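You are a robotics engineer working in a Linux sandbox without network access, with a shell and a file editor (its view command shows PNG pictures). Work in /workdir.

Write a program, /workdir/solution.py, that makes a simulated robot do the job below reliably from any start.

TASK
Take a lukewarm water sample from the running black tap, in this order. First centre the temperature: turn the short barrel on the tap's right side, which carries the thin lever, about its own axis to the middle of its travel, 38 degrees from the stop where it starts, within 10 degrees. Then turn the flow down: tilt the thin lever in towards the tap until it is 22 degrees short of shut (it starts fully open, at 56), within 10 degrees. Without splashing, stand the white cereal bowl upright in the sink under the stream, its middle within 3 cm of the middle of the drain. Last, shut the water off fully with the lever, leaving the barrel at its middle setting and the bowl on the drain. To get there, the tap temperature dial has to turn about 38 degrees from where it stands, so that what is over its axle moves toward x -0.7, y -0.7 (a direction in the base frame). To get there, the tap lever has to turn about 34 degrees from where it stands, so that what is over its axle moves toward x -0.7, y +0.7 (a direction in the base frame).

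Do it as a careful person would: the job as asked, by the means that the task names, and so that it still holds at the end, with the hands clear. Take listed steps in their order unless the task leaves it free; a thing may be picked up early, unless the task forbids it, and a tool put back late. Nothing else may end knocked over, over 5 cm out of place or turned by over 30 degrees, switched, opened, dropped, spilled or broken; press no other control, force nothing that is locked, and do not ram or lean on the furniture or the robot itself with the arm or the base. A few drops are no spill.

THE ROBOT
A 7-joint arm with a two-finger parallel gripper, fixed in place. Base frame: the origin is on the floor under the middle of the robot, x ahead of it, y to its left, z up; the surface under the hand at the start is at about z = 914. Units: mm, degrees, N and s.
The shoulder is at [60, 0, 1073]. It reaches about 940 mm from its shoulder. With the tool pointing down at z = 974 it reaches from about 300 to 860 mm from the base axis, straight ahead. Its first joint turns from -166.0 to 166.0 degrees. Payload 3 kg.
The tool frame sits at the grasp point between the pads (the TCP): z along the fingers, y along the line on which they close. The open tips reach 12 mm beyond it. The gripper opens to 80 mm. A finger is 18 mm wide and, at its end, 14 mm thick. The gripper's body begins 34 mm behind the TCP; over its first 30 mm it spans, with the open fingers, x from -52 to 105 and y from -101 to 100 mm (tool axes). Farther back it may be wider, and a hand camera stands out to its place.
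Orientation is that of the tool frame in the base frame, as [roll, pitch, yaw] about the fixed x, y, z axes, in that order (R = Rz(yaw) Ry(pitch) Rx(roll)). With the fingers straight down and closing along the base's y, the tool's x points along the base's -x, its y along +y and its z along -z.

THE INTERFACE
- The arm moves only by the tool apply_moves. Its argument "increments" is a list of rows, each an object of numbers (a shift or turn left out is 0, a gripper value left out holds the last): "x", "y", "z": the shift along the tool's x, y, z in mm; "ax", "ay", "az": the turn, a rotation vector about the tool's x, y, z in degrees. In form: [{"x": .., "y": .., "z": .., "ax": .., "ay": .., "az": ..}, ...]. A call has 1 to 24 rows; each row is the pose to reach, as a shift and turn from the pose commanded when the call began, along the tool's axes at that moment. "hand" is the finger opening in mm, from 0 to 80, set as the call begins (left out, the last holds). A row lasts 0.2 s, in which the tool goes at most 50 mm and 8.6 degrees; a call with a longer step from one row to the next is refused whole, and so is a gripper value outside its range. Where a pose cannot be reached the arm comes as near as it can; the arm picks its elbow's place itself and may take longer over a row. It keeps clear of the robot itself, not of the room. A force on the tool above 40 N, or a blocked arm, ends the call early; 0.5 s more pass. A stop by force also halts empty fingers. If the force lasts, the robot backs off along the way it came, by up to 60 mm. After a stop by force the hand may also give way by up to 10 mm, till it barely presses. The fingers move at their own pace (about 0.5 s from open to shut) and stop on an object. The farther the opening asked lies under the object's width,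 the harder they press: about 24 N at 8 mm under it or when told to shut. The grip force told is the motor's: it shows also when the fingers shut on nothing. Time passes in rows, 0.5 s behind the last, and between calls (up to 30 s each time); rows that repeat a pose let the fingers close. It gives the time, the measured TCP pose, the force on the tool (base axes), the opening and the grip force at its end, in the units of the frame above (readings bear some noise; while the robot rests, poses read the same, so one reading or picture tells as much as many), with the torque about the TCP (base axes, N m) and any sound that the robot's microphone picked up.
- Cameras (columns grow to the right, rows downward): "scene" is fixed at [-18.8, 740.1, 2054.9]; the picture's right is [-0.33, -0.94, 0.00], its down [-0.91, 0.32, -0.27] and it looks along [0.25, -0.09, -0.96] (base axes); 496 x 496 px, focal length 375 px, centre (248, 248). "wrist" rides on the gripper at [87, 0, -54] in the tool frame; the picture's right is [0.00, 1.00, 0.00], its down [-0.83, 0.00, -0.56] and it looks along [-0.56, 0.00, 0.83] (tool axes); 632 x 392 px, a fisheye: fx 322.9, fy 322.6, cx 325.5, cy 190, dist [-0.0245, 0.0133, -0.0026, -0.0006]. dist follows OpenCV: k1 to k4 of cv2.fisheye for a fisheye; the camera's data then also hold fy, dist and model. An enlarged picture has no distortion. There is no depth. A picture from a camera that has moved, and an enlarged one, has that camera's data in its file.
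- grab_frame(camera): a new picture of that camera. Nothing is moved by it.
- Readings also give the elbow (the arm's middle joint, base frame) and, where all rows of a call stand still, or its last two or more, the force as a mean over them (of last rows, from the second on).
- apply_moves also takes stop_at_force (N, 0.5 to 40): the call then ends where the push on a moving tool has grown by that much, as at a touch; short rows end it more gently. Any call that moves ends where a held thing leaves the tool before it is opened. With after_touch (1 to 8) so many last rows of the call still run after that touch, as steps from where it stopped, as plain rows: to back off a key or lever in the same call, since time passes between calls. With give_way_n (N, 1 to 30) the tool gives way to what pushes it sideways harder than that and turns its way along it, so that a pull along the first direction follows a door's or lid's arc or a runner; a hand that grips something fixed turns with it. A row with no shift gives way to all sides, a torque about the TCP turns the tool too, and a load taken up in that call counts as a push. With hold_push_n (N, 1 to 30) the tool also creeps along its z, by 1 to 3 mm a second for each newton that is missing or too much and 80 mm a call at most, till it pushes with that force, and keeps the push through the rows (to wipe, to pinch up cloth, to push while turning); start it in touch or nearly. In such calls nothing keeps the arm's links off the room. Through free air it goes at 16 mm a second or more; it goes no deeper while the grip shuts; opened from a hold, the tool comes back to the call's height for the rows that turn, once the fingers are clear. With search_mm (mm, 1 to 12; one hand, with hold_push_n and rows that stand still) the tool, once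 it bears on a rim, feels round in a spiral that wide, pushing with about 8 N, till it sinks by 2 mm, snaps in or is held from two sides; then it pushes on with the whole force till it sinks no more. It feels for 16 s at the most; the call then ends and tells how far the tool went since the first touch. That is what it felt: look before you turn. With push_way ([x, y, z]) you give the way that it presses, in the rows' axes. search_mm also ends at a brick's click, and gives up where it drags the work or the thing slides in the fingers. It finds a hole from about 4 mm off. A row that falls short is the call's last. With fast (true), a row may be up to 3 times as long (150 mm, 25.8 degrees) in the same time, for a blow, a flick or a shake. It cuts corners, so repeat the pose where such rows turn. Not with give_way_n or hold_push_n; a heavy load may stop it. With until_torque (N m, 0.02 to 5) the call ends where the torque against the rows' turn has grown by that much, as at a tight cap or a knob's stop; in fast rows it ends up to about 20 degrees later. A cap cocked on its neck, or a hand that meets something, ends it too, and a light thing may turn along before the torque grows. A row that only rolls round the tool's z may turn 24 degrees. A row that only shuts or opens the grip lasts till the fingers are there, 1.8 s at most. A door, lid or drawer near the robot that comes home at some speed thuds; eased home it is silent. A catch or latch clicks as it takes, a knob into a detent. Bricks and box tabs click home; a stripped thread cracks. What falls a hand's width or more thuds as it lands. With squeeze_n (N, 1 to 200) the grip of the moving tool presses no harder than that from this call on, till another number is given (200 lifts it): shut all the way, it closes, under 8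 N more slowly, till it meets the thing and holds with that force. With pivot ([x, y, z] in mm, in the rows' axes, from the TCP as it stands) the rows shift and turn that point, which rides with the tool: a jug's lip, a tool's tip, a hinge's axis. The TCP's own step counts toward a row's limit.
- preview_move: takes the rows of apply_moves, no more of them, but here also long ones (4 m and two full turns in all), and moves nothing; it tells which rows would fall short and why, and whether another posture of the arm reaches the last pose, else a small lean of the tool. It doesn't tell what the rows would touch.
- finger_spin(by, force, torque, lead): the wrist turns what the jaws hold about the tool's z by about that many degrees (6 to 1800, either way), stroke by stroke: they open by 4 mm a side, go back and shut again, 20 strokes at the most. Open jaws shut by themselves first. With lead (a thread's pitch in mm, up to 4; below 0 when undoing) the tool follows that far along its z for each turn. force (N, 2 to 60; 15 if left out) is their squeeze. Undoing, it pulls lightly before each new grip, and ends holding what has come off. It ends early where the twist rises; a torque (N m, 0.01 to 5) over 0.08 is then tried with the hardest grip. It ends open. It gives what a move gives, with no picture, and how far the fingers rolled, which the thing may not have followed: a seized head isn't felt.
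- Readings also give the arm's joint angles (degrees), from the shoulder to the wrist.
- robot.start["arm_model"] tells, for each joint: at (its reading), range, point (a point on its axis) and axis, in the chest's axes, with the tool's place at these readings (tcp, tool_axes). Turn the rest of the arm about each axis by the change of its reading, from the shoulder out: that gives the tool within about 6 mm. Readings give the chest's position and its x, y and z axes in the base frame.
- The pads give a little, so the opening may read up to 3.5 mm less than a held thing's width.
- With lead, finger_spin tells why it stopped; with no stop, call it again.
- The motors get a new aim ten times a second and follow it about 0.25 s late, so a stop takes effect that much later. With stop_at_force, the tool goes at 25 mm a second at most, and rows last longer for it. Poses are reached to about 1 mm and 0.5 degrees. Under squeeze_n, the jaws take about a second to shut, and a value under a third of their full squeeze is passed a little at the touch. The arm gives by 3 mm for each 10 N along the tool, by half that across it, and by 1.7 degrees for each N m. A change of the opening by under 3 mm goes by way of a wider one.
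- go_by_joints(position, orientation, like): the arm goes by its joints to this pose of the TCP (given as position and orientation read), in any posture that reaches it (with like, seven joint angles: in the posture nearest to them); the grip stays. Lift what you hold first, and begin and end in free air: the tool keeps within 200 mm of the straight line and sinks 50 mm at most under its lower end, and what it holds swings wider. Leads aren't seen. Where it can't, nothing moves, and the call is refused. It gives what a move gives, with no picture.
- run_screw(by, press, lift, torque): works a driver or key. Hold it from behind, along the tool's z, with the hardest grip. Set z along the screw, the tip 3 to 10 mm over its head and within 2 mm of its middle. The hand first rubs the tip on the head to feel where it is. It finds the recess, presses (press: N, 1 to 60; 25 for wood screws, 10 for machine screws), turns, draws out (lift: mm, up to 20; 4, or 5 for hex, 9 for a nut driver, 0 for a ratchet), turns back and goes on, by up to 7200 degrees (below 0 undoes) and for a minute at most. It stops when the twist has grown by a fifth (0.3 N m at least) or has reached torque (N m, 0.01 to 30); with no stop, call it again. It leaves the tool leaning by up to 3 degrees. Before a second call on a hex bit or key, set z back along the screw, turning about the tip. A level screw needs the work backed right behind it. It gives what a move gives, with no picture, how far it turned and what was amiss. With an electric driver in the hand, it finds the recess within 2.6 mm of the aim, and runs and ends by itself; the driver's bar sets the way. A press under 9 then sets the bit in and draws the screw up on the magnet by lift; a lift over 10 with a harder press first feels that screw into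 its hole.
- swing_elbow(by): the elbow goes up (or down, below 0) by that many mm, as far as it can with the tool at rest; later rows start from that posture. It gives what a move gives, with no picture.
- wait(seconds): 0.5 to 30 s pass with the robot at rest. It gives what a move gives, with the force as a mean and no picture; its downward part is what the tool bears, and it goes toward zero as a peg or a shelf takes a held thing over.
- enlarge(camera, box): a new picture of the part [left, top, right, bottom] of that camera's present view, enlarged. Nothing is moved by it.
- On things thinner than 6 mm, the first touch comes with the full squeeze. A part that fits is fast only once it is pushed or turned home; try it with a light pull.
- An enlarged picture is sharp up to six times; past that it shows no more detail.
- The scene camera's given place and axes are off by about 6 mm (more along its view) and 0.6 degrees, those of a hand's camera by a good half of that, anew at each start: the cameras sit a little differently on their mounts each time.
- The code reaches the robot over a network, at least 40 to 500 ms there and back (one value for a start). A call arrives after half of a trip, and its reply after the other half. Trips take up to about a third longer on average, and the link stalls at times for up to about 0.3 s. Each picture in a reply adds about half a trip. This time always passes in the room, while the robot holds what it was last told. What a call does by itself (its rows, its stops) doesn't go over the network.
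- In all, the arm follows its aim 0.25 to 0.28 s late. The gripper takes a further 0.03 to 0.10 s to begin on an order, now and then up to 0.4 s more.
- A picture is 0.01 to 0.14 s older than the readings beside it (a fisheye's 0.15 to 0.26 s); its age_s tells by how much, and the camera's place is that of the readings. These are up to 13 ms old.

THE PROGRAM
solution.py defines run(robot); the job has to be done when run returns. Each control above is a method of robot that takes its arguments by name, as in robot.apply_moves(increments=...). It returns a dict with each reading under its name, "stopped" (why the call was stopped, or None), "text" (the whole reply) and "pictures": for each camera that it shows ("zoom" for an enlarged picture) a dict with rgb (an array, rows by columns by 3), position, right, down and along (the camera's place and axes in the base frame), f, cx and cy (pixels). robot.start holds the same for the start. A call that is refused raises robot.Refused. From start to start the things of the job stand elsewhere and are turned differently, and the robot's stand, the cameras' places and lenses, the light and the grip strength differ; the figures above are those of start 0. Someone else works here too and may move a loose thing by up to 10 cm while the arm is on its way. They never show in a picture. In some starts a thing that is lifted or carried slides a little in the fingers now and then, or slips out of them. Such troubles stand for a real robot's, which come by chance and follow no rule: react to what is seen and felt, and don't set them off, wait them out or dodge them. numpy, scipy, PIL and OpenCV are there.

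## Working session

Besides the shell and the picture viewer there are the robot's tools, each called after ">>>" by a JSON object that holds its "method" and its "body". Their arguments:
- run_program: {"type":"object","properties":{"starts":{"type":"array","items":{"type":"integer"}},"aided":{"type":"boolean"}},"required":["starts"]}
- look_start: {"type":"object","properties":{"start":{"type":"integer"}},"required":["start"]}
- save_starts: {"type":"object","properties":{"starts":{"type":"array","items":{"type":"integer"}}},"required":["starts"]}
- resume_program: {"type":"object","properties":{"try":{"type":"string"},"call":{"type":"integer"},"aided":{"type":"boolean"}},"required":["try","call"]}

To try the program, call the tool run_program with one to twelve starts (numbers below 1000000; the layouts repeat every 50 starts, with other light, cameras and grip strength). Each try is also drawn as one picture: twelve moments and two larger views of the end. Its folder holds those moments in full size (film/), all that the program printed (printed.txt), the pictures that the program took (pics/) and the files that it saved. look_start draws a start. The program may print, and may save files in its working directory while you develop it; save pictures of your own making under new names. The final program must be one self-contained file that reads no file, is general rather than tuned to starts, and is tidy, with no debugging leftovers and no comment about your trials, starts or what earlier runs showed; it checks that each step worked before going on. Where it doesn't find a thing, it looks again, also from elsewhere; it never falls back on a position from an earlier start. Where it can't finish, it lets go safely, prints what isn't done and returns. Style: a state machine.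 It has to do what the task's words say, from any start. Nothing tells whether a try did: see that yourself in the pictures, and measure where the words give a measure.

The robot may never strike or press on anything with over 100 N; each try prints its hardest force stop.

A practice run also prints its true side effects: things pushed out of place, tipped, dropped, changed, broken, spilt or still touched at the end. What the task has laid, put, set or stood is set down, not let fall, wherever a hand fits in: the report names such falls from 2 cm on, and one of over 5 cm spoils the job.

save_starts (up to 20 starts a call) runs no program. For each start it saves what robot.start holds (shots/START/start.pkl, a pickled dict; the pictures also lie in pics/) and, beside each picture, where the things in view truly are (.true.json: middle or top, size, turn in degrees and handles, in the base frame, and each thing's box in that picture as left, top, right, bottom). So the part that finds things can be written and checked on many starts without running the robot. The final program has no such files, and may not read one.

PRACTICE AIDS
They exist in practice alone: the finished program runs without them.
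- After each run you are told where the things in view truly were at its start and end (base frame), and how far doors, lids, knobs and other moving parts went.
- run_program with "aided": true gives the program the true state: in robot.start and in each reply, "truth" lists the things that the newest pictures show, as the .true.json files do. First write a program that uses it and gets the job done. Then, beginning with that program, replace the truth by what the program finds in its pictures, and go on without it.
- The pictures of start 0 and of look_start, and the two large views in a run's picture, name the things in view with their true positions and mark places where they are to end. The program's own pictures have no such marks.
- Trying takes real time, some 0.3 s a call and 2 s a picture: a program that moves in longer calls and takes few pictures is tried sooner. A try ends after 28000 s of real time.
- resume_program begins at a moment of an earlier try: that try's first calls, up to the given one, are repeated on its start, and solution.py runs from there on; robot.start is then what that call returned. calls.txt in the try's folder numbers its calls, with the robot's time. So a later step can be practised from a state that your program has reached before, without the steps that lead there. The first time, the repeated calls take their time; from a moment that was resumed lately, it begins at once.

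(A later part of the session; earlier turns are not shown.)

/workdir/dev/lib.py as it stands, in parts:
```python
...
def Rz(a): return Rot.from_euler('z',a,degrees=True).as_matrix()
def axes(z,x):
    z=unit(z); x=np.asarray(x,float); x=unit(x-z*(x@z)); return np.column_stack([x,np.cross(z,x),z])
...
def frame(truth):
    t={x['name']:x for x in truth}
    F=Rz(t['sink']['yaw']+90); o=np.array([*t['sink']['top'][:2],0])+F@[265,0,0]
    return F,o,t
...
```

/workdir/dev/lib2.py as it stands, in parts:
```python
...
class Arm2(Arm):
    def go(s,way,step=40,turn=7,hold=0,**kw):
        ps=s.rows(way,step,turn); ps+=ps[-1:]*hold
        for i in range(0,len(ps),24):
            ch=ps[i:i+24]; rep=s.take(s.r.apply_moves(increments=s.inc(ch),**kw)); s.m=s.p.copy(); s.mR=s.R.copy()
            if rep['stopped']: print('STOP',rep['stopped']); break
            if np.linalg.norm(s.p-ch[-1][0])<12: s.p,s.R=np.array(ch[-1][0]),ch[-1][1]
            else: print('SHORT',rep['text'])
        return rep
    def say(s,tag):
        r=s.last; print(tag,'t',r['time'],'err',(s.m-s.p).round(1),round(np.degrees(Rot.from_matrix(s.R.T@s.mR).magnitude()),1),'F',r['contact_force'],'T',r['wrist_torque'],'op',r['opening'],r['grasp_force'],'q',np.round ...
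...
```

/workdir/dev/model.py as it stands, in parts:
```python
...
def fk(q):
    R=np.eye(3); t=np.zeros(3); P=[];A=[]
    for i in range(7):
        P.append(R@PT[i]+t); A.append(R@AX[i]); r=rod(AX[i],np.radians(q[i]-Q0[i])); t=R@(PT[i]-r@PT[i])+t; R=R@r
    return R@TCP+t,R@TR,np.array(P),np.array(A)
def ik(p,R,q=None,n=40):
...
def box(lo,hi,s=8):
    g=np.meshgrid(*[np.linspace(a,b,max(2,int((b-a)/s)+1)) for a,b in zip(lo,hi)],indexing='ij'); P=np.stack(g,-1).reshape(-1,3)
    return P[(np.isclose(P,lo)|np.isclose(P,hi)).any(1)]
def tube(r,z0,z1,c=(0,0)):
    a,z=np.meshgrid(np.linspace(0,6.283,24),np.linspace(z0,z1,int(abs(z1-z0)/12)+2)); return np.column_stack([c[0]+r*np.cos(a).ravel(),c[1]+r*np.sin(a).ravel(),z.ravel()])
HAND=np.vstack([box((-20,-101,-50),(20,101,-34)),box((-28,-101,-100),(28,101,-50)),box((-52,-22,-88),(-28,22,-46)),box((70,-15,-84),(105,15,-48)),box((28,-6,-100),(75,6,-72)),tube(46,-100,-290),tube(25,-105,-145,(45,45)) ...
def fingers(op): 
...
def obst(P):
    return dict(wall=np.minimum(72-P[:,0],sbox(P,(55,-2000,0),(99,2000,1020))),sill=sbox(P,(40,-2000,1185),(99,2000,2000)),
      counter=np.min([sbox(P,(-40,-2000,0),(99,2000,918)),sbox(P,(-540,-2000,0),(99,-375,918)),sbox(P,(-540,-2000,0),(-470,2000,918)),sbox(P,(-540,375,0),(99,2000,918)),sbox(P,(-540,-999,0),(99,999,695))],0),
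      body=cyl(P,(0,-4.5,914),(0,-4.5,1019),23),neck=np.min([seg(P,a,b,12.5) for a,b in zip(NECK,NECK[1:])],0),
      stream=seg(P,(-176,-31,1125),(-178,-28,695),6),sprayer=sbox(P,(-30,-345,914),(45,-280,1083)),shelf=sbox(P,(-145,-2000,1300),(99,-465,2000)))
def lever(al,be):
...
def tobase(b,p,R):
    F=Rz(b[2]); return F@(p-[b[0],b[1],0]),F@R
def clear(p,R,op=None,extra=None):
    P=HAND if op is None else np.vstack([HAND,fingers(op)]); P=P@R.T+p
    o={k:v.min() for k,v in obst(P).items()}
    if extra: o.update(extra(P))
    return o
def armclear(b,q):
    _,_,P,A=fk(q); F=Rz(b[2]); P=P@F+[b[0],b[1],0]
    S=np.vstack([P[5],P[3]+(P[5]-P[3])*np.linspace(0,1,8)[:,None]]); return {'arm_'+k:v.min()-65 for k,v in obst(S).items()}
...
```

View /workdir/dev/a.jpg

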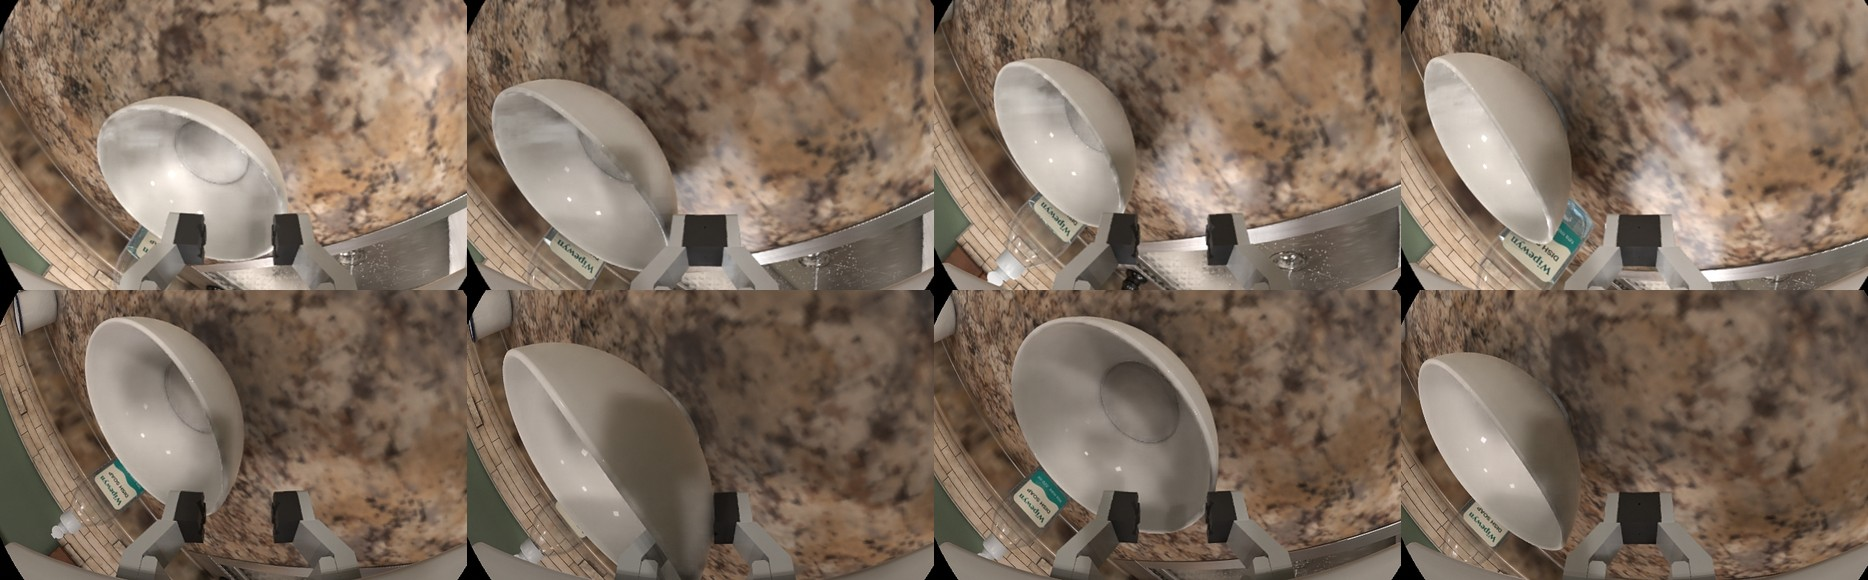

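```bash
cd /workdir/dev; sed -i 's/stream=seg(P,(-176,-31,1125),(-178,-28,695),6)/stream=seg(P,(-176,-29,1125),(-178,-27,695),4)/' model.py; cat > opt4.py <<'E'
from opt1 import *
def rimgrip(c,g,tilt=30,lean=0,depth=26,side=1):
    e=np.array([np.cos(np.radians(g)),np.sin(np.radians(g)),0]); up=np.array([0,0,1.]); t=np.radians(tilt)
    z=-(up*np.cos(t)+e*np.sin(t)); x=np.cross(up,e)*side; R=axes(z,x)
    R=R@Rot.from_rotvec([0,-lean,0],degrees=True).as_matrix()
    return np.array(c,float)+e*63.5+up*(68-depth),R
if __name__=='__main__':
  for b in [(-855,-250,45),(-855,-450,-45),(-805,-600,-45),(-755,-650,-90),(-705,-650,0),(-755,-550,0)]:
    print(b,' cols g=150..230; cell: stream/armcounter/q4/q6')
    for lean in (-20,-10,0):
      row=f'{lean:4d}'
      for g in range(150,231,10):
        p,R=rimgrip((-165,0,685),g,30,lean); c=clear(p,R,5); q,e=ik(*tobase(b,p,R)); ac=armclear(b,q)
        row+=f"  {int(c['stream']):3d}/{int(ac['arm_counter']):3d}/{int(q[3]):2d}/{int(q[5]):2d}{'!' if e>2 else ' '}"
      print(row)
E
python3 opt4.py 2>/dev/null
```

```text
(-855, -250, 45)  cols g=150..230; cell: stream/armcounter/q4/q6
 -20   18/ 45/83/52    17/ 39/91/43    16/ 36/98/33    14/ 32/103/23    11/ 21/108/ 9     8/-17/114/-4     4/-31/115/-12     0/-30/115/-19    -2/-20/115/-22 
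 -10    8/ 41/92/37     7/ 36/99/27     6/ 29/104/16     4/  6/110/ 4     2/-15/113/-5     0/-19/115/-11    -2/-16/116/-16    -3/ -7/116/-17    -1/  3/114/-16 
   0    0/ 31/100/20    -1/ 18/105/ 9    -2/ -4/110/ 0    -3/-16/113/-7    -1/-16/115/-13    -2/ -9/116/-15    -1/  0/116/-15    -2/  9/115/-12     0/ 21/113/-7 
(-855, -450, -45)  cols g=150..230; cell: stream/armcounter/q4/q6
 -20   18/ 12/48/71    17/ 20/65/58    16/ 18/77/47    14/ 17/85/36    11/ 16/91/26     8/  9/96/13     4/-14/101/ 1     0/-29/103/-7    -2/-27/103/-12 
 -10    8/ 23/68/51     7/ 20/78/41     6/ 18/86/31     4/ 15/92/20     2/  4/97/ 9     0/-10/101/ 0    -2/-18/103/-5    -3/-13/104/-9    -1/ -1/103/-10 
   0    0/ 19/79/34    -1/ 15/87/24    -2/  8/93/14    -3/ -4/98/ 4    -1/-13/101/-2    -2/-14/103/-6    -1/ -7/104/-8    -2/  4/103/-7     0/ 17/102/-4 
(-805, -600, -45)  cols g=150..230; cell: stream/armcounter/q4/q6
 -20   18/  0/38/78!   17/-10/35/75!   16/-43/13/79!   14/  0/52/57    11/  4/66/44     8/  8/75/33     4/ 10/81/22     0/  5/86/10    -2/ -3/89/ 1 
 -10    8/-38/10/80!    7/-20/30/67!    6/  5/55/51     4/  8/67/39     2/  9/76/29     0/  9/82/18    -2/  5/86/ 9    -3/  1/89/ 2    -1/  6/90/-1 
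   0    0/-14/34/60    -1/  6/57/45    -2/  7/69/33    -3/  7/76/23    -1/  5/82/14    -2/  1/87/ 6    -1/  2/89/ 1    -2/ 10/90/ 0     0/ 22/90/ 0 
(-755, -650, -90)  cols g=150..230; cell: stream/armcounter/q4/q6
 -20   18/ -1/36/80!   17/ -8/40/73!   16/-46/11/80!   14/-33/26/69    11/ -2/55/50     8/  3/67/38     4/  7/75/26     0/  8/80/15    -2/  4/83/ 5 
 -10    8/ -4/41/67!    7/-41/12/75!    6/-18/34/61     4/  2/57/45     2/  6/68/34     0/  8/75/23    -2/  8/80/14    -3/  6/83/ 6    -1/ 10/85/ 1 
   0    0/-39/15/69!   -1/-12/41/53    -2/  3/59/39    -3/  5/69/28    -1/  5/75/18    -2/  4/80/10    -1/  5/83/ 5    -2/ 11/85/ 2     0/ 22/85/ 2 
(-705, -650, 0)  cols g=150..230; cell: stream/armcounter/q4/q6
 -20   18/ 18/35/85!   17/ 12/39/78!   16/-32/10/85!   14/-13/26/74    11/ 21/57/56     8/ 27/69/43     4/ 33/78/32     0/ 39/84/21    -2/ 37/89/ 9 
 -10    8/ 16/40/72!    7/-31/11/80!    6/  9/38/65     4/ 27/59/50     2/ 31/71/38     0/ 36/78/28    -2/ 39/84/17    -3/ 38/89/ 8    -1/ 37/92/ 1 
   0    0/-28/14/74!   -1/ 15/44/56    -2/ 28/61/43    -3/ 32/72/32    -1/ 35/79/22    -2/ 36/85/12    -1/ 35/89/ 5    -2/ 39/92/ 0     0/ 51/93/-2 
(-755, -550, 0)  cols g=150..230; cell: stream/armcounter/q4/q6
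 -20   18/-14/18/90!   17/ 11/37/78    16/ 28/61/62    14/ 28/73/51    11/ 30/82/40     8/ 33/89/30     4/ 33/94/18     0/ 18/100/ 5    -2/  1/103/-4 
 -10    8/ 24/46/68     7/ 33/64/56     6/ 33/75/45     4/ 33/83/35     2/ 34/90/24     0/ 30/95/14    -2/ 18/100/ 3    -3/ 11/103/-3    -1/ 18/104/-8 
   0    0/ 34/66/49    -1/ 33/77/38    -2/ 32/85/28    -3/ 30/91/18    -1/ 22/96/ 8    -2/ 13/100/ 0    -1/ 14/103/-5    -2/ 25/104/-8     0/ 42/104/-8 
```

```bash
cd /workdir/dev; cat >> model.py <<'E'
def _l5():
    sw=lambda P:P[:,[0,2,1]]
    return np.vstack([sw(tube(50,30,110)),sw(tube(35,110,128)),sw(tube(47,-50,30)),box((-32,55,-200),(32,112,0),14),box((-45,10,-230),(45,90,-170),14),tube(56,-200,-330)])
L5=_l5()
def armclear(b,q):
    _,_,P,A=fk(q); F=Rz(b[2]); z=A[4]; y=A[5]; R=np.column_stack([np.cross(y,z),y,z])
    S=(L5@R.T+P[5])@F+[b[0],b[1],0]; return {'arm_'+k:v.min() for k,v in obst(S).items()}
E
sed -i 's/HAND=np.vstack(\[box((-20,-101,-50),(20,101,-34)),box((-28,-101,-100),(28,101,-50))/HAND=np.vstack([box((-19,-101,-50),(19,101,-35)),box((-22,-101,-100),(22,101,-50)),box((-31,-45,-100),(31,45,-55))/' model.py; python3 opt4.py 2>/dev/null; python3 - <<'E'
from model import *
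print(armclear((-755,-650,-45),np.array([9.1, 65.5, 0.3, 68.4, -34.3, 36.6, -9.6])))
for q in ([-13, 14, 5, 116, -38, 14, 46],[-26, 51, 23, 68, -41, 24, -66],[-18, 48, 16, 70, -37, 25, -34]): print({k:int(v) for k,v in armclear((-755,-650,-45),np.array(q,float)).items()})
E
```

```text
(-855, -250, 45)  cols g=150..230; cell: stream/armcounter/q4/q6
 -20   20/ 12/83/52    20/  3/91/43    19/  0/98/33    17/ -2/103/23    15/-10/108/ 9    11/-34/114/-4     7/-34/115/-12     3/-18/115/-19    -1/ -4/115/-22 
 -10   13/  4/92/37    13/  0/99/27    12/ -6/104/16    10/-23/110/ 4     8/-32/113/-5     4/-26/115/-11     0/-12/116/-16    -2/ -2/116/-17    -3/ 11/114/-16 
   0    5/ -4/100/20     4/-13/105/ 9     3/-28/110/ 0     1/-28/113/-7     0/-19/115/-13    -3/-11/116/-15    -1/  0/116/-15    -2/ 16/115/-12    -2/ 45/113/-7 
(-855, -450, -45)  cols g=150..230; cell: stream/armcounter/q4/q6
 -20   20/ -6/48/71    20/ -5/65/58    19/ -8/77/47    17/-13/85/36    15/-15/91/26    11/-17/96/13     7/-34/101/ 1     3/-34/103/-7    -1/-26/103/-12 
 -10   13/ -4/68/51    13/ -6/78/41    12/-13/86/31    10/-17/92/20     8/-25/97/ 9     4/-34/101/ 0     0/-30/103/-5    -2/-16/104/-9    -3/  1/103/-10 
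   0    5/ -8/79/34     4/-13/87/24     3/-21/93/14     1/-30/98/ 4     0/-29/101/-2    -3/-20/103/-6    -1/ -6/104/-8    -2/ 11/103/-7    -2/ 34/102/-4 
(-805, -600, -45)  cols g=150..230; cell: stream/armcounter/q4/q6
 -20   20/-18/38/78!   20/-26/35/75!   19/-33/13/79!   17/-23/52/57    15/-20/66/44    11/-16/75/33     7/-17/81/22     3/-19/86/10    -1/-26/89/ 1 
 -10   13/-33/10/80!   13/-28/30/67!   12/-20/55/51    10/-16/67/39     8/-16/76/29     4/-15/82/18     0/-18/86/ 9    -2/-18/89/ 2    -3/ -9/90/-1 
   0    5/-23/34/60     4/-20/57/45     3/-17/69/33     1/-17/76/23     0/-20/82/14    -3/-23/87/ 6    -1/-17/89/ 1    -2/ -1/90/ 0    -2/ 20/90/ 0 
(-755, -650, -90)  cols g=150..230; cell: stream/armcounter/q4/q6
 -20   20/-23/36/80!   20/-28/40/73!   19/-34/11/80!   17/-34/26/69    15/-24/55/50    11/-21/67/38     7/-17/75/26     3/-17/80/15    -1/-25/83/ 5 
 -10   13/-23/41/67!   13/-34/12/75!   12/-29/34/61    10/-23/57/45     8/-19/68/34     4/-19/75/23     0/-20/80/14    -2/-20/83/ 6    -3/-13/85/ 1 
   0    5/-33/15/69!    4/-27/41/53     3/-22/59/39     1/-20/69/28     0/-20/75/18    -3/-18/80/10    -1/-16/83/ 5    -2/ -5/85/ 2    -2/ 16/85/ 2 
(-705, -650, 0)  cols g=150..230; cell: stream/armcounter/q4/q6
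 -20   20/ -6/35/85!   20/-14/39/78!   19/-33/10/85!   17/-24/26/74    15/ -9/57/56    11/ -5/69/43     7/  0/78/32     3/  2/84/21    -1/  0/89/ 9 
 -10   13/ -9/40/72!   13/-31/11/80!   12/-13/38/65    10/ -5/59/50     8/ -2/71/38     4/  1/78/28     0/  4/84/17    -2/  0/89/ 8    -3/  0/92/ 1 
   0    5/-29/14/74!    4/-10/44/56     3/ -4/61/43     1/ -1/72/32     0/  0/79/22    -3/ -1/85/12    -1/  0/89/ 5    -2/  4/92/ 0    -2/ 22/93/-2 
(-755, -550, 0)  cols g=150..230; cell: stream/armcounter/q4/q6
 -20   20/-17/18/90!   20/ -8/37/78    19/ -5/61/62    17/ -3/73/51    15/ -4/82/40    11/ -2/89/30     7/ -2/94/18     3/-12/100/ 5    -1/-26/103/-4 
 -10   13/ -1/46/68    13/  0/64/56    12/  0/75/45    10/ -1/83/35     8/  0/90/24     4/ -3/95/14     0/-12/100/ 3    -2/-16/103/-3    -3/ -4/104/-8 
   0    5/ -1/66/49     4/ -1/77/38     3/ -1/85/28     1/ -3/91/18     0/ -9/96/ 8    -3/-18/100/ 0    -1/-10/103/-5    -2/  3/104/-8    -2/ 26/104/-8 
{'arm_wall': np.float64(319.4234649871336), 'arm_sill': np.float64(393.96731252495243), 'arm_counter': np.float64(7.301176173675003), 'arm_body': np.float64(247.0933704426996), 'arm_neck': np.float64(184.9639115440784), 'arm_stream': np.float64(88.20852071597203), 'arm_sprayer': np.float64(295.6764960954944), 'arm_shelf': np.float64(351.67087910544666)}
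{'arm_wall': 312, 'arm_sill': 280, 'arm_counter': 183, 'arm_body': 388, 'arm_neck': 250, 'arm_stream': 257, 'arm_sprayer': 226, 'arm_shelf': 200}
{'arm_wall': 150, 'arm_sill': 130, 'arm_counter': 180, 'arm_body': 220, 'arm_neck': 107, 'arm_stream': 109, 'arm_sprayer': 59, 'arm_shelf': 136}
{'arm_wall': 182, 'arm_sill': 158, 'arm_counter': 202, 'arm_body': 220, 'arm_neck': 92, 'arm_stream': 94, 'arm_sprayer': 103, 'arm_shelf': 171}
```

```bash
cd /workdir/dev; cat > opt5.py <<'E'
from opt1 import *
from opt4 import rimgrip
for b in [(-855,-250,45),(-855,-450,-45),(-805,-600,-45),(-755,-650,-90),(-705,-650,0),(-755,-550,0)]:
    print(b)
    for tilt,depth in ((10,12),(16,12),(22,20),(29,26)):
      res=[]
      for lean in range(-36,30,6):
       for g in list(range(130,241,8))+list(range(270,331,8)):
        p,R=rimgrip((-165,0,685),g,tilt,lean,depth); p[:2]+=(p[:2]-[-165,0])/63.5*(26-depth)*.45
        c=clear(p,R,5)
        if c['stream']<2 or c['counter']<0: continue
        q,e=ik(*tobase(b,p,R),n=25); ac=armclear(b,q)
        if e<2 and q[3]>42: res.append((min(c['stream']+5,ac['arm_counter']),g,lean,int(c['stream']),int(ac['arm_counter']),int(c['counter']),int(q[3]),int(q[5])))
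      res.sort(reverse=True); print('  tilt',tilt,[r[1:] for r in res[:3]])
E
python3 opt5.py 2>/dev/null
```

```text
(-855, -250, 45)
  tilt 10 [(154, -36, 31, 59, 28, 58, 82), (162, -36, 31, 49, 28, 69, 74), (146, -36, 31, 60, 28, 43, 92)]
  tilt 16 [(154, -36, 31, 46, 27, 62, 79), (162, -36, 31, 37, 27, 73, 71), (146, -36, 31, 51, 27, 48, 88)]
  tilt 22 [(146, -36, 30, 34, 16, 49, 86), (154, -30, 27, 32, 18, 73, 66), (146, -30, 26, 42, 18, 63, 74)]
  tilt 29 [(138, -30, 26, 27, 1, 50, 83), (138, -24, 21, 31, 4, 63, 71), (130, -24, 21, 35, 4, 49, 81)]
(-855, -450, -45)
  tilt 10 [(162, -24, 22, 38, 28, 51, 73), (170, -24, 22, 32, 28, 62, 65), (170, -30, 26, 24, 28, 51, 76)]
  tilt 16 [(162, -18, 19, 24, 27, 67, 58), (154, -18, 18, 31, 27, 58, 66), (146, -18, 18, 35, 27, 43, 75)]
  tilt 22 [(138, -12, 13, 20, 19, 46, 70), (146, -12, 14, 16, 19, 59, 60), (146, -18, 18, 14, 18, 44, 73)]
  tilt 29 [(130, -6, 9, 2, 11, 43, 69), (130, 0, 5, 1, 13, 58, 55), (138, -12, 13, 0, 9, 43, 71)]
(-805, -600, -45)
  tilt 10 [(170, -6, 8, 27, 30, 52, 56), (186, -18, 6, 15, 29, 49, 64), (178, -12, 5, 23, 29, 50, 61)]
  tilt 16 [(162, -6, 9, 11, 29, 45, 59), (170, -6, 8, 9, 29, 57, 51), (154, 0, 4, 10, 29, 48, 54)]
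  tilt 22 [(154, 0, 4, -3, 20, 48, 53), (170, -6, 8, -3, 19, 59, 47), (210, -12, 2, -3, 19, 83, 22)]
  tilt 29 [(170, -6, 8, -14, 11, 61, 44), (202, -12, 5, -15, 9, 81, 20), (194, -12, 8, -15, 9, 77, 28)]
(-755, -650, -90)
  tilt 10 [(178, -6, 5, 21, 30, 47, 57), (170, 0, 3, 22, 31, 50, 51), (194, -18, 2, 8, 29, 44, 64)]
  tilt 16 [(194, -6, 3, 8, 29, 68, 38), (178, 0, 2, 7, 29, 63, 40), (186, -6, 5, 6, 29, 62, 43)]
  tilt 22 [(194, -6, 3, -4, 19, 71, 31), (186, -6, 5, -5, 19, 65, 38), (178, 0, 2, -6, 20, 65, 35)]
  tilt 29 [(218, -18, 3, -15, 7, 79, 16), (194, -6, 3, -16, 11, 73, 24), (210, -18, 6, -16, 7, 75, 25)]
(-705, -650, 0)
  tilt 10 [(170, -6, 8, 37, 30, 44, 62), (218, -30, 8, 12, 28, 65, 56), (234, -36, 7, 11, 28, 75, 45)]
  tilt 16 [(178, -12, 12, 19, 28, 47, 63), (186, -12, 10, 18, 28, 59, 54), (186, -18, 14, 14, 27, 46, 66)]
  tilt 22 [(202, -12, 5, 11, 19, 76, 35), (210, -18, 6, 10, 18, 77, 36), (186, -6, 5, 9, 19, 69, 40)]
  tilt 29 [(210, -12, 2, 4, 9, 83, 21), (218, -18, 3, 3, 7, 84, 21), (210, -18, 6, 1, 7, 79, 30)]
(-755, -550, 0)
  tilt 10 [(162, -18, 18, 48, 29, 45, 75), (178, -24, 18, 34, 28, 56, 71), (186, -30, 23, 22, 28, 56, 73)]
  tilt 16 [(170, -24, 22, 24, 27, 47, 76), (162, -18, 19, 32, 27, 49, 72), (170, -18, 18, 27, 27, 61, 63)]
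  tilt 22 [(154, -12, 15, 18, 19, 51, 66), (162, -12, 14, 15, 19, 63, 58), (154, -6, 9, 17, 19, 63, 54)]
  tilt 29 [(138, 0, 5, 2, 13, 48, 63), (146, 0, 5, 2, 13, 61, 53), (162, -6, 9, 2, 11, 72, 46)]
```

```bash
cd /workdir; cat > dev/e8.py <<'E'
def run(robot):
    a=Arm2(robot); F,o,t=frame(robot.start['truth'])
    W=lambda p,R:(o+F@np.array(p,float),F@R)
    base=F.T@(-o); print(base)
    g,lean=(178,-4) if base[1]<-600 else (162,-16)
    G=lambda c:W(*rimgrip(c,g,16,lean,12,1,70))
    a.go([G((-300,-250,1000)),G((-270,0,900)),G((-180,5,750)),G((-165,0,685))],hand=11,step=30,hold=2); a.say('at')
    for k in range(1,20):
        a.go([G((-165-4*k,0,685))]); e=F.T@(a.m-a.p); print(4*k,e.round(1),round(np.degrees(Rot.from_matrix(a.R.T@a.mR).magnitude()),1),end=' | ')
        if np.linalg.norm(e)>3.5 or a.last['stopped']: break
    a.say('end'); print(a.last['joint angles'])
    a.go([G((-175,0,720)),G((-270,0,900))])
E
cat dev/lib.py dev/lib2.py dev/e8.py > solution.py
```

```text
(no output)
```

>>> {"method": "run_program", "body": {"starts": [4,34], "aided": true}}

```text
start 4: the program ran to its end; ended at 17 s after 13 calls; force stops 0; side effects: none; picture: runs/010_start4/film.png
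truly, at the start (base frame, mm): tap temperature dial middle [948.0, -120.0, 975.0], turned to 0.0 degrees (shut 0.0, open 75.0); tap lever middle [926.0, -141.0, 1003.0], turned to 56.0 degrees (shut 0.0, open 56.0); cereal bowl middle [342.0, -218.0, 948.0], turned 53.0 degrees; sink top [806.0, 113.0, 695.0], turned -135.0 degrees; flip lid middle [636.0, -352.0, 1085.0], turned to 112.0 degrees (shut 0.0, open 125.0); sprayer trigger middle [751.0, -283.0, 1032.0], slid to -0.0 (shut 0.0, open 5.0); dish soap bottle middle [624.0, -340.0, 992.0], turned -135.0 degrees; side sprayer middle [782.0, -303.0, 999.0], turned -135.0 degrees; arrow card middle [564.0, -476.0, 1402.0], turned 135.0 degrees; vase middle [648.0, -454.0, 1442.0], turned -139.0 degrees
truly, at the end (base frame, mm): tap temperature dial middle [948.0, -120.0, 975.0], turned to 0.0 degrees (shut 0.0, open 75.0); tap lever middle [926.0, -141.0, 1003.0], turned to 56.0 degrees (shut 0.0, open 56.0); cereal bowl middle [342.0, -218.0, 948.0], turned 53.0 degrees; sink top [806.0, 113.0, 695.0], turned -135.0 degrees; foam soap bottle middle [1159.0, 82.0, 992.0], turned -135.0 degrees; soap pump middle [1162.0, 85.0, 1092.0], slid to -0.0 (shut 0.0, open 14.0)
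truly, parts that move: tap temperature dial turns from 0 (shut) to 75 (open) degrees: 0 at the start, 0 to 0 on the way, 0 at the end; tap lever turns from 0 (shut) to 56 (open) degrees: 56 at the start, 56 to 56 on the way, 56 at the end; flip lid turns from 0 (shut) to 125 (open) degrees: 112 at the start, 112 to 112 on the way, 112 at the end; sprayer trigger slides from 0 (shut) to 5 (open) mm: -0 at the start, -0 to -0 on the way, -0 at the end; soap pump slides from 0 (shut) to 14 (open) mm: -0 at the start, -0 to -0 on the way, -0 at the end
[-755.02499936 -649.83113191    0.        ]
at t 6.8 err [-0.1  0.4  0.6] 0.3 F [0.2, -0.5, -0.9] T [0.02, -0.01, 0.01] op 10.6 0.1 q [7, 67, 4, 63, -26, 48, -16] []
4 [-0.4  0.6  0.1] 0.3 | 8 [0.2 0.3 0.7] 0.3 | 12 [0.4 0.  0.7] 0.3 | 16 [0.5 0.5 0.6] 0.3 | 20 [0.4 0.5 0.1] 0.3 | 24 [0.1 0.5 0.3] 0.3 | 28 [-0.3  0.8  0.4] 0.3 | 32 [0.3 0.5 0.5] 0.3 | 36 [0.  0.5 0.4] 0.3 | 40 [ 3.4 -0.3  1.8] 0.3 | end t 15.0 err [ 2.2 -2.6  1.8] 0.3 F [0.7, 0.3, 0.7] T [-0.03, 0.0, 0.01] op 10.6 0.1 q [9, 62, 4, 72, -28, 44, -12] []
[8.9, 61.9, 3.6, 72.2, -27.6, 44.0, -12.0]

start 34: the program ran to its end; ended at 19 s after 16 calls; force stops 0; side effects: none; picture: runs/010_start34/film.png
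truly, at the start (base frame, mm): tap temperature dial middle [877.0, -332.0, 975.0], turned to 0.0 degrees (shut 0.0, open 75.0); tap lever middle [855.0, -354.0, 1003.0], turned to 56.0 degrees (shut 0.0, open 56.0); cereal bowl middle [300.0, -625.0, 948.0], turned 141.0 degrees; sink top [735.0, -99.0, 695.0], turned -135.0 degrees
truly, at the end (base frame, mm): tap temperature dial middle [877.0, -332.0, 975.0], turned to 0.0 degrees (shut 0.0, open 75.0); tap lever middle [855.0, -354.0, 1003.0], turned to 56.0 degrees (shut 0.0, open 56.0); cereal bowl middle [300.0, -625.0, 948.0], turned 141.0 degrees; sink top [735.0, -99.0, 695.0], turned -135.0 degrees; foam soap bottle middle [1088.0, -131.0, 992.0], turned -135.0 degrees; soap pump middle [1091.0, -128.0, 1092.0], slid to -0.0 (shut 0.0, open 14.0)
truly, parts that move: tap temperature dial turns from 0 (shut) to 75 (open) degrees: 0 at the start, 0 to 0 on the way, 0 at the end; tap lever turns from 0 (shut) to 56 (open) degrees: 56 at the start, 56 to 56 on the way, 56 at the end; soap pump slides from 0 (shut) to 14 (open) mm: -0 at the start, -0 to -0 on the way, -0 at the end
[-854.72705551 -449.71991283    0.        ]
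at t 6.5 err [ 0.2  0.7 -0.4] 0.1 F [0.0, 0.5, -0.8] T [0.05, 0.02, -0.02] op 11.3 0.1 q [-4, 62, -1, 70, -26, 57, -13] []
4 [ 0.2  0.8 -0.2] 0.1 | 8 [-0.2  0.6  0.4] 0.0 | 12 [-0.1  0.4  0. ] 0.0 | 16 [-0.7  0.1 -0.8] 0.2 | 20 [-0.1 -0.1 -0.6] 0.1 | 24 [-0.4 -0.3  0.3] 0.1 | 28 [-0.8 -0.7  0.1] 0.1 | 32 [-1.3 -0.3  0.1] 0.1 | 36 [-1.2 -0.3  0. ] 0.1 | 40 [-1.2 -0.6 -0.3] 0.1 | 44 [-1.2 -0.2 -0.3] 0.0 | 48 [ 0.2 -0.6  0.4] 0.2 | STOP stopped in row 1: the arm was blocked; the commanded pose is now the measured one
52 [0. 0. 0.] 0.0 | end t 17.0 err [0. 0. 0.] 0.0 F [0.1, 0.1, 0.5] T [0.02, -0.03, -0.01] op 11.3 0.1 q [-1, 55, -1, 84, -27, 52, -8] []
[-1.3, 54.8, -0.9, 83.8, -26.8, 51.7, -7.6]
```

```bash
cd /workdir; ls; ls dev runs; cat dev/lib.py dev/lib2.py
```

```text
dev
pics
runs
shots
solution.py
start0
dev:
a.jpg
b.jpg
e1.py
e2.py
e3.py
e4.py
e5.py
e6.py
e7.py
e8.py
fit0.py
fit1.py
fit2.py
lib.py
lib2.py
m_scene0.jpg
m_scene1.jpg
m_wrist0.jpg
m_wrist1.jpg
model.py
mont.py
opt1.py
opt2.py
opt3.py
opt4.py
opt5.py
ortho.py
summ.py

runs:
003_start3
004_start3
005_start3
006_start4
007_start4
008_start3
009_start3
009_start6
009_start8
010_start34
010_start4
import numpy as np, cv2, pickle
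from scipy.spatial.transform import Rotation as Rot
def unit(v):
    v=np.asarray(v,float); return v/np.linalg.norm(v)
def Rz(a): return Rot.from_euler('z',a,degrees=True).as_matrix()
def axes(z,x):
    z=unit(z); x=np.asarray(x,float); x=unit(x-z*(x@z)); return np.column_stack([x,np.cross(z,x),z])
class Arm:
    def __init__(s,robot):
        s.r=robot; s.take(robot.start); s.n=0
    def take(s,rep):
        s.last=rep; s.p=np.array(rep['position'],float); s.R=Rot.from_euler('xyz',rep['orientation'],degrees=True).as_matrix()
        return rep
    def rows(s,way,step=40,turn=7):
        out=[]; p0,R0=s.p,s.R
        for p,R in way:
            p=np.asarray(p,float); rv=Rot.from_matrix(R0.T@R).as_rotvec()
            n=max(1,int(np.ceil(max(np.linalg.norm(p-p0)/step,np.degrees(np.linalg.norm(rv))/turn))))
            for k in range(1,n+1):
                out.append((p0+(p-p0)*k/n,R0@Rot.from_rotvec(rv*k/n).as_matrix()))
            p0,R0=p,R
        return out
    def inc(s,ps):
        o=[]
        for p,R in ps:
            d=s.R.T@(p-s.p); a=Rot.from_matrix(s.R.T@R).as_rotvec(degrees=True)
            o.append(dict(zip(('x','y','z','ax','ay','az'),map(float,(*d,*a)))))
        return o
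    def go(s,way,step=40,turn=7,**kw):
        ps=s.rows(way,step,turn)
        for i in range(0,len(ps),24):
            rep=s.take(s.r.apply_moves(increments=s.inc(ps[i:i+24]),**kw))
            if rep['stopped']: print('STOP',rep['stopped']); break
        return rep
    def save(s,pic,name):
        pickle.dump(pic,open(name+'.pkl','wb'))
def frame(truth):
    t={x['name']:x for x in truth}
    F=Rz(t['sink']['yaw']+90); o=np.array([*t['sink']['top'][:2],0])+F@[265,0,0]
    return F,o,t
def project(pic,P):
    P=np.atleast_2d(P)-pic['position']; x,y,z=P@pic['right'],P@pic['down'],P@pic['along']
    if pic.get('model')=='fisheye':
        r=np.hypot(x,y); th=np.arctan2(r,z); k=pic['dist']; td=th*(1+k[0]*th**2+k[1]*th**4+k[2]*th**6+k[3]*th**8)
        s=td/np.maximum(r,1e-9); return np.column_stack([pic['cx']+pic['f']*x*s,pic['cy']+pic['fy']*y*s])
    return np.column_stack([pic['cx']+pic['f']*x/z,pic['cy']+pic['f']*y/z])
def dirv(az,el): az,el=np.radians([az,el]); return np.array([np.cos(az)*np.cos(el),np.sin(az)*np.cos(el),-np.sin(el)])
def lever(al,be):
    B=Rot.from_rotvec([0,-be,0],degrees=True).as_matrix(); L=B@Rot.from_rotvec([al,0,0],degrees=True).as_matrix()
    return np.array([0,-67,975])+B@[0,0,9],L
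class Arm2(Arm):
    def go(s,way,step=40,turn=7,hold=0,**kw):
        ps=s.rows(way,step,turn); ps+=ps[-1:]*hold
        for i in range(0,len(ps),24):
            ch=ps[i:i+24]; rep=s.take(s.r.apply_moves(increments=s.inc(ch),**kw)); s.m=s.p.copy(); s.mR=s.R.copy()
            if rep['stopped']: print('STOP',rep['stopped']); break
            if np.linalg.norm(s.p-ch[-1][0])<12: s.p,s.R=np.array(ch[-1][0]),ch[-1][1]
            else: print('SHORT',rep['text'])
        return rep
    def say(s,tag):
        r=s.last; print(tag,'t',r['time'],'err',(s.m-s.p).round(1),round(np.degrees(Rot.from_matrix(s.R.T@s.mR).magnitude()),1),'F',r['contact_force'],'T',r['wrist_torque'],'op',r['opening'],r['grasp_force'],'q',np.round(r['joint angles']).astype(int).tolist(),[(k,v) for k,v in r.items() if 'sound' in k or 'heard' in k])
def rimgrip(c,g,tilt=24,lean=0,depth=20,side=1,rad=67):
    e=np.array([np.cos(np.radians(g)),np.sin(np.radians(g)),0]); up=np.array([0,0,1.]); t=np.radians(tilt)
    z=-(up*np.cos(t)+e*np.sin(t)); x=np.cross(up,e)*side; R=axes(z,x)
    R=R@Rot.from_rotvec([0,-lean,0],degrees=True).as_matrix()
    return np.array(c,float)+e*rad+up*(68-depth),R
```

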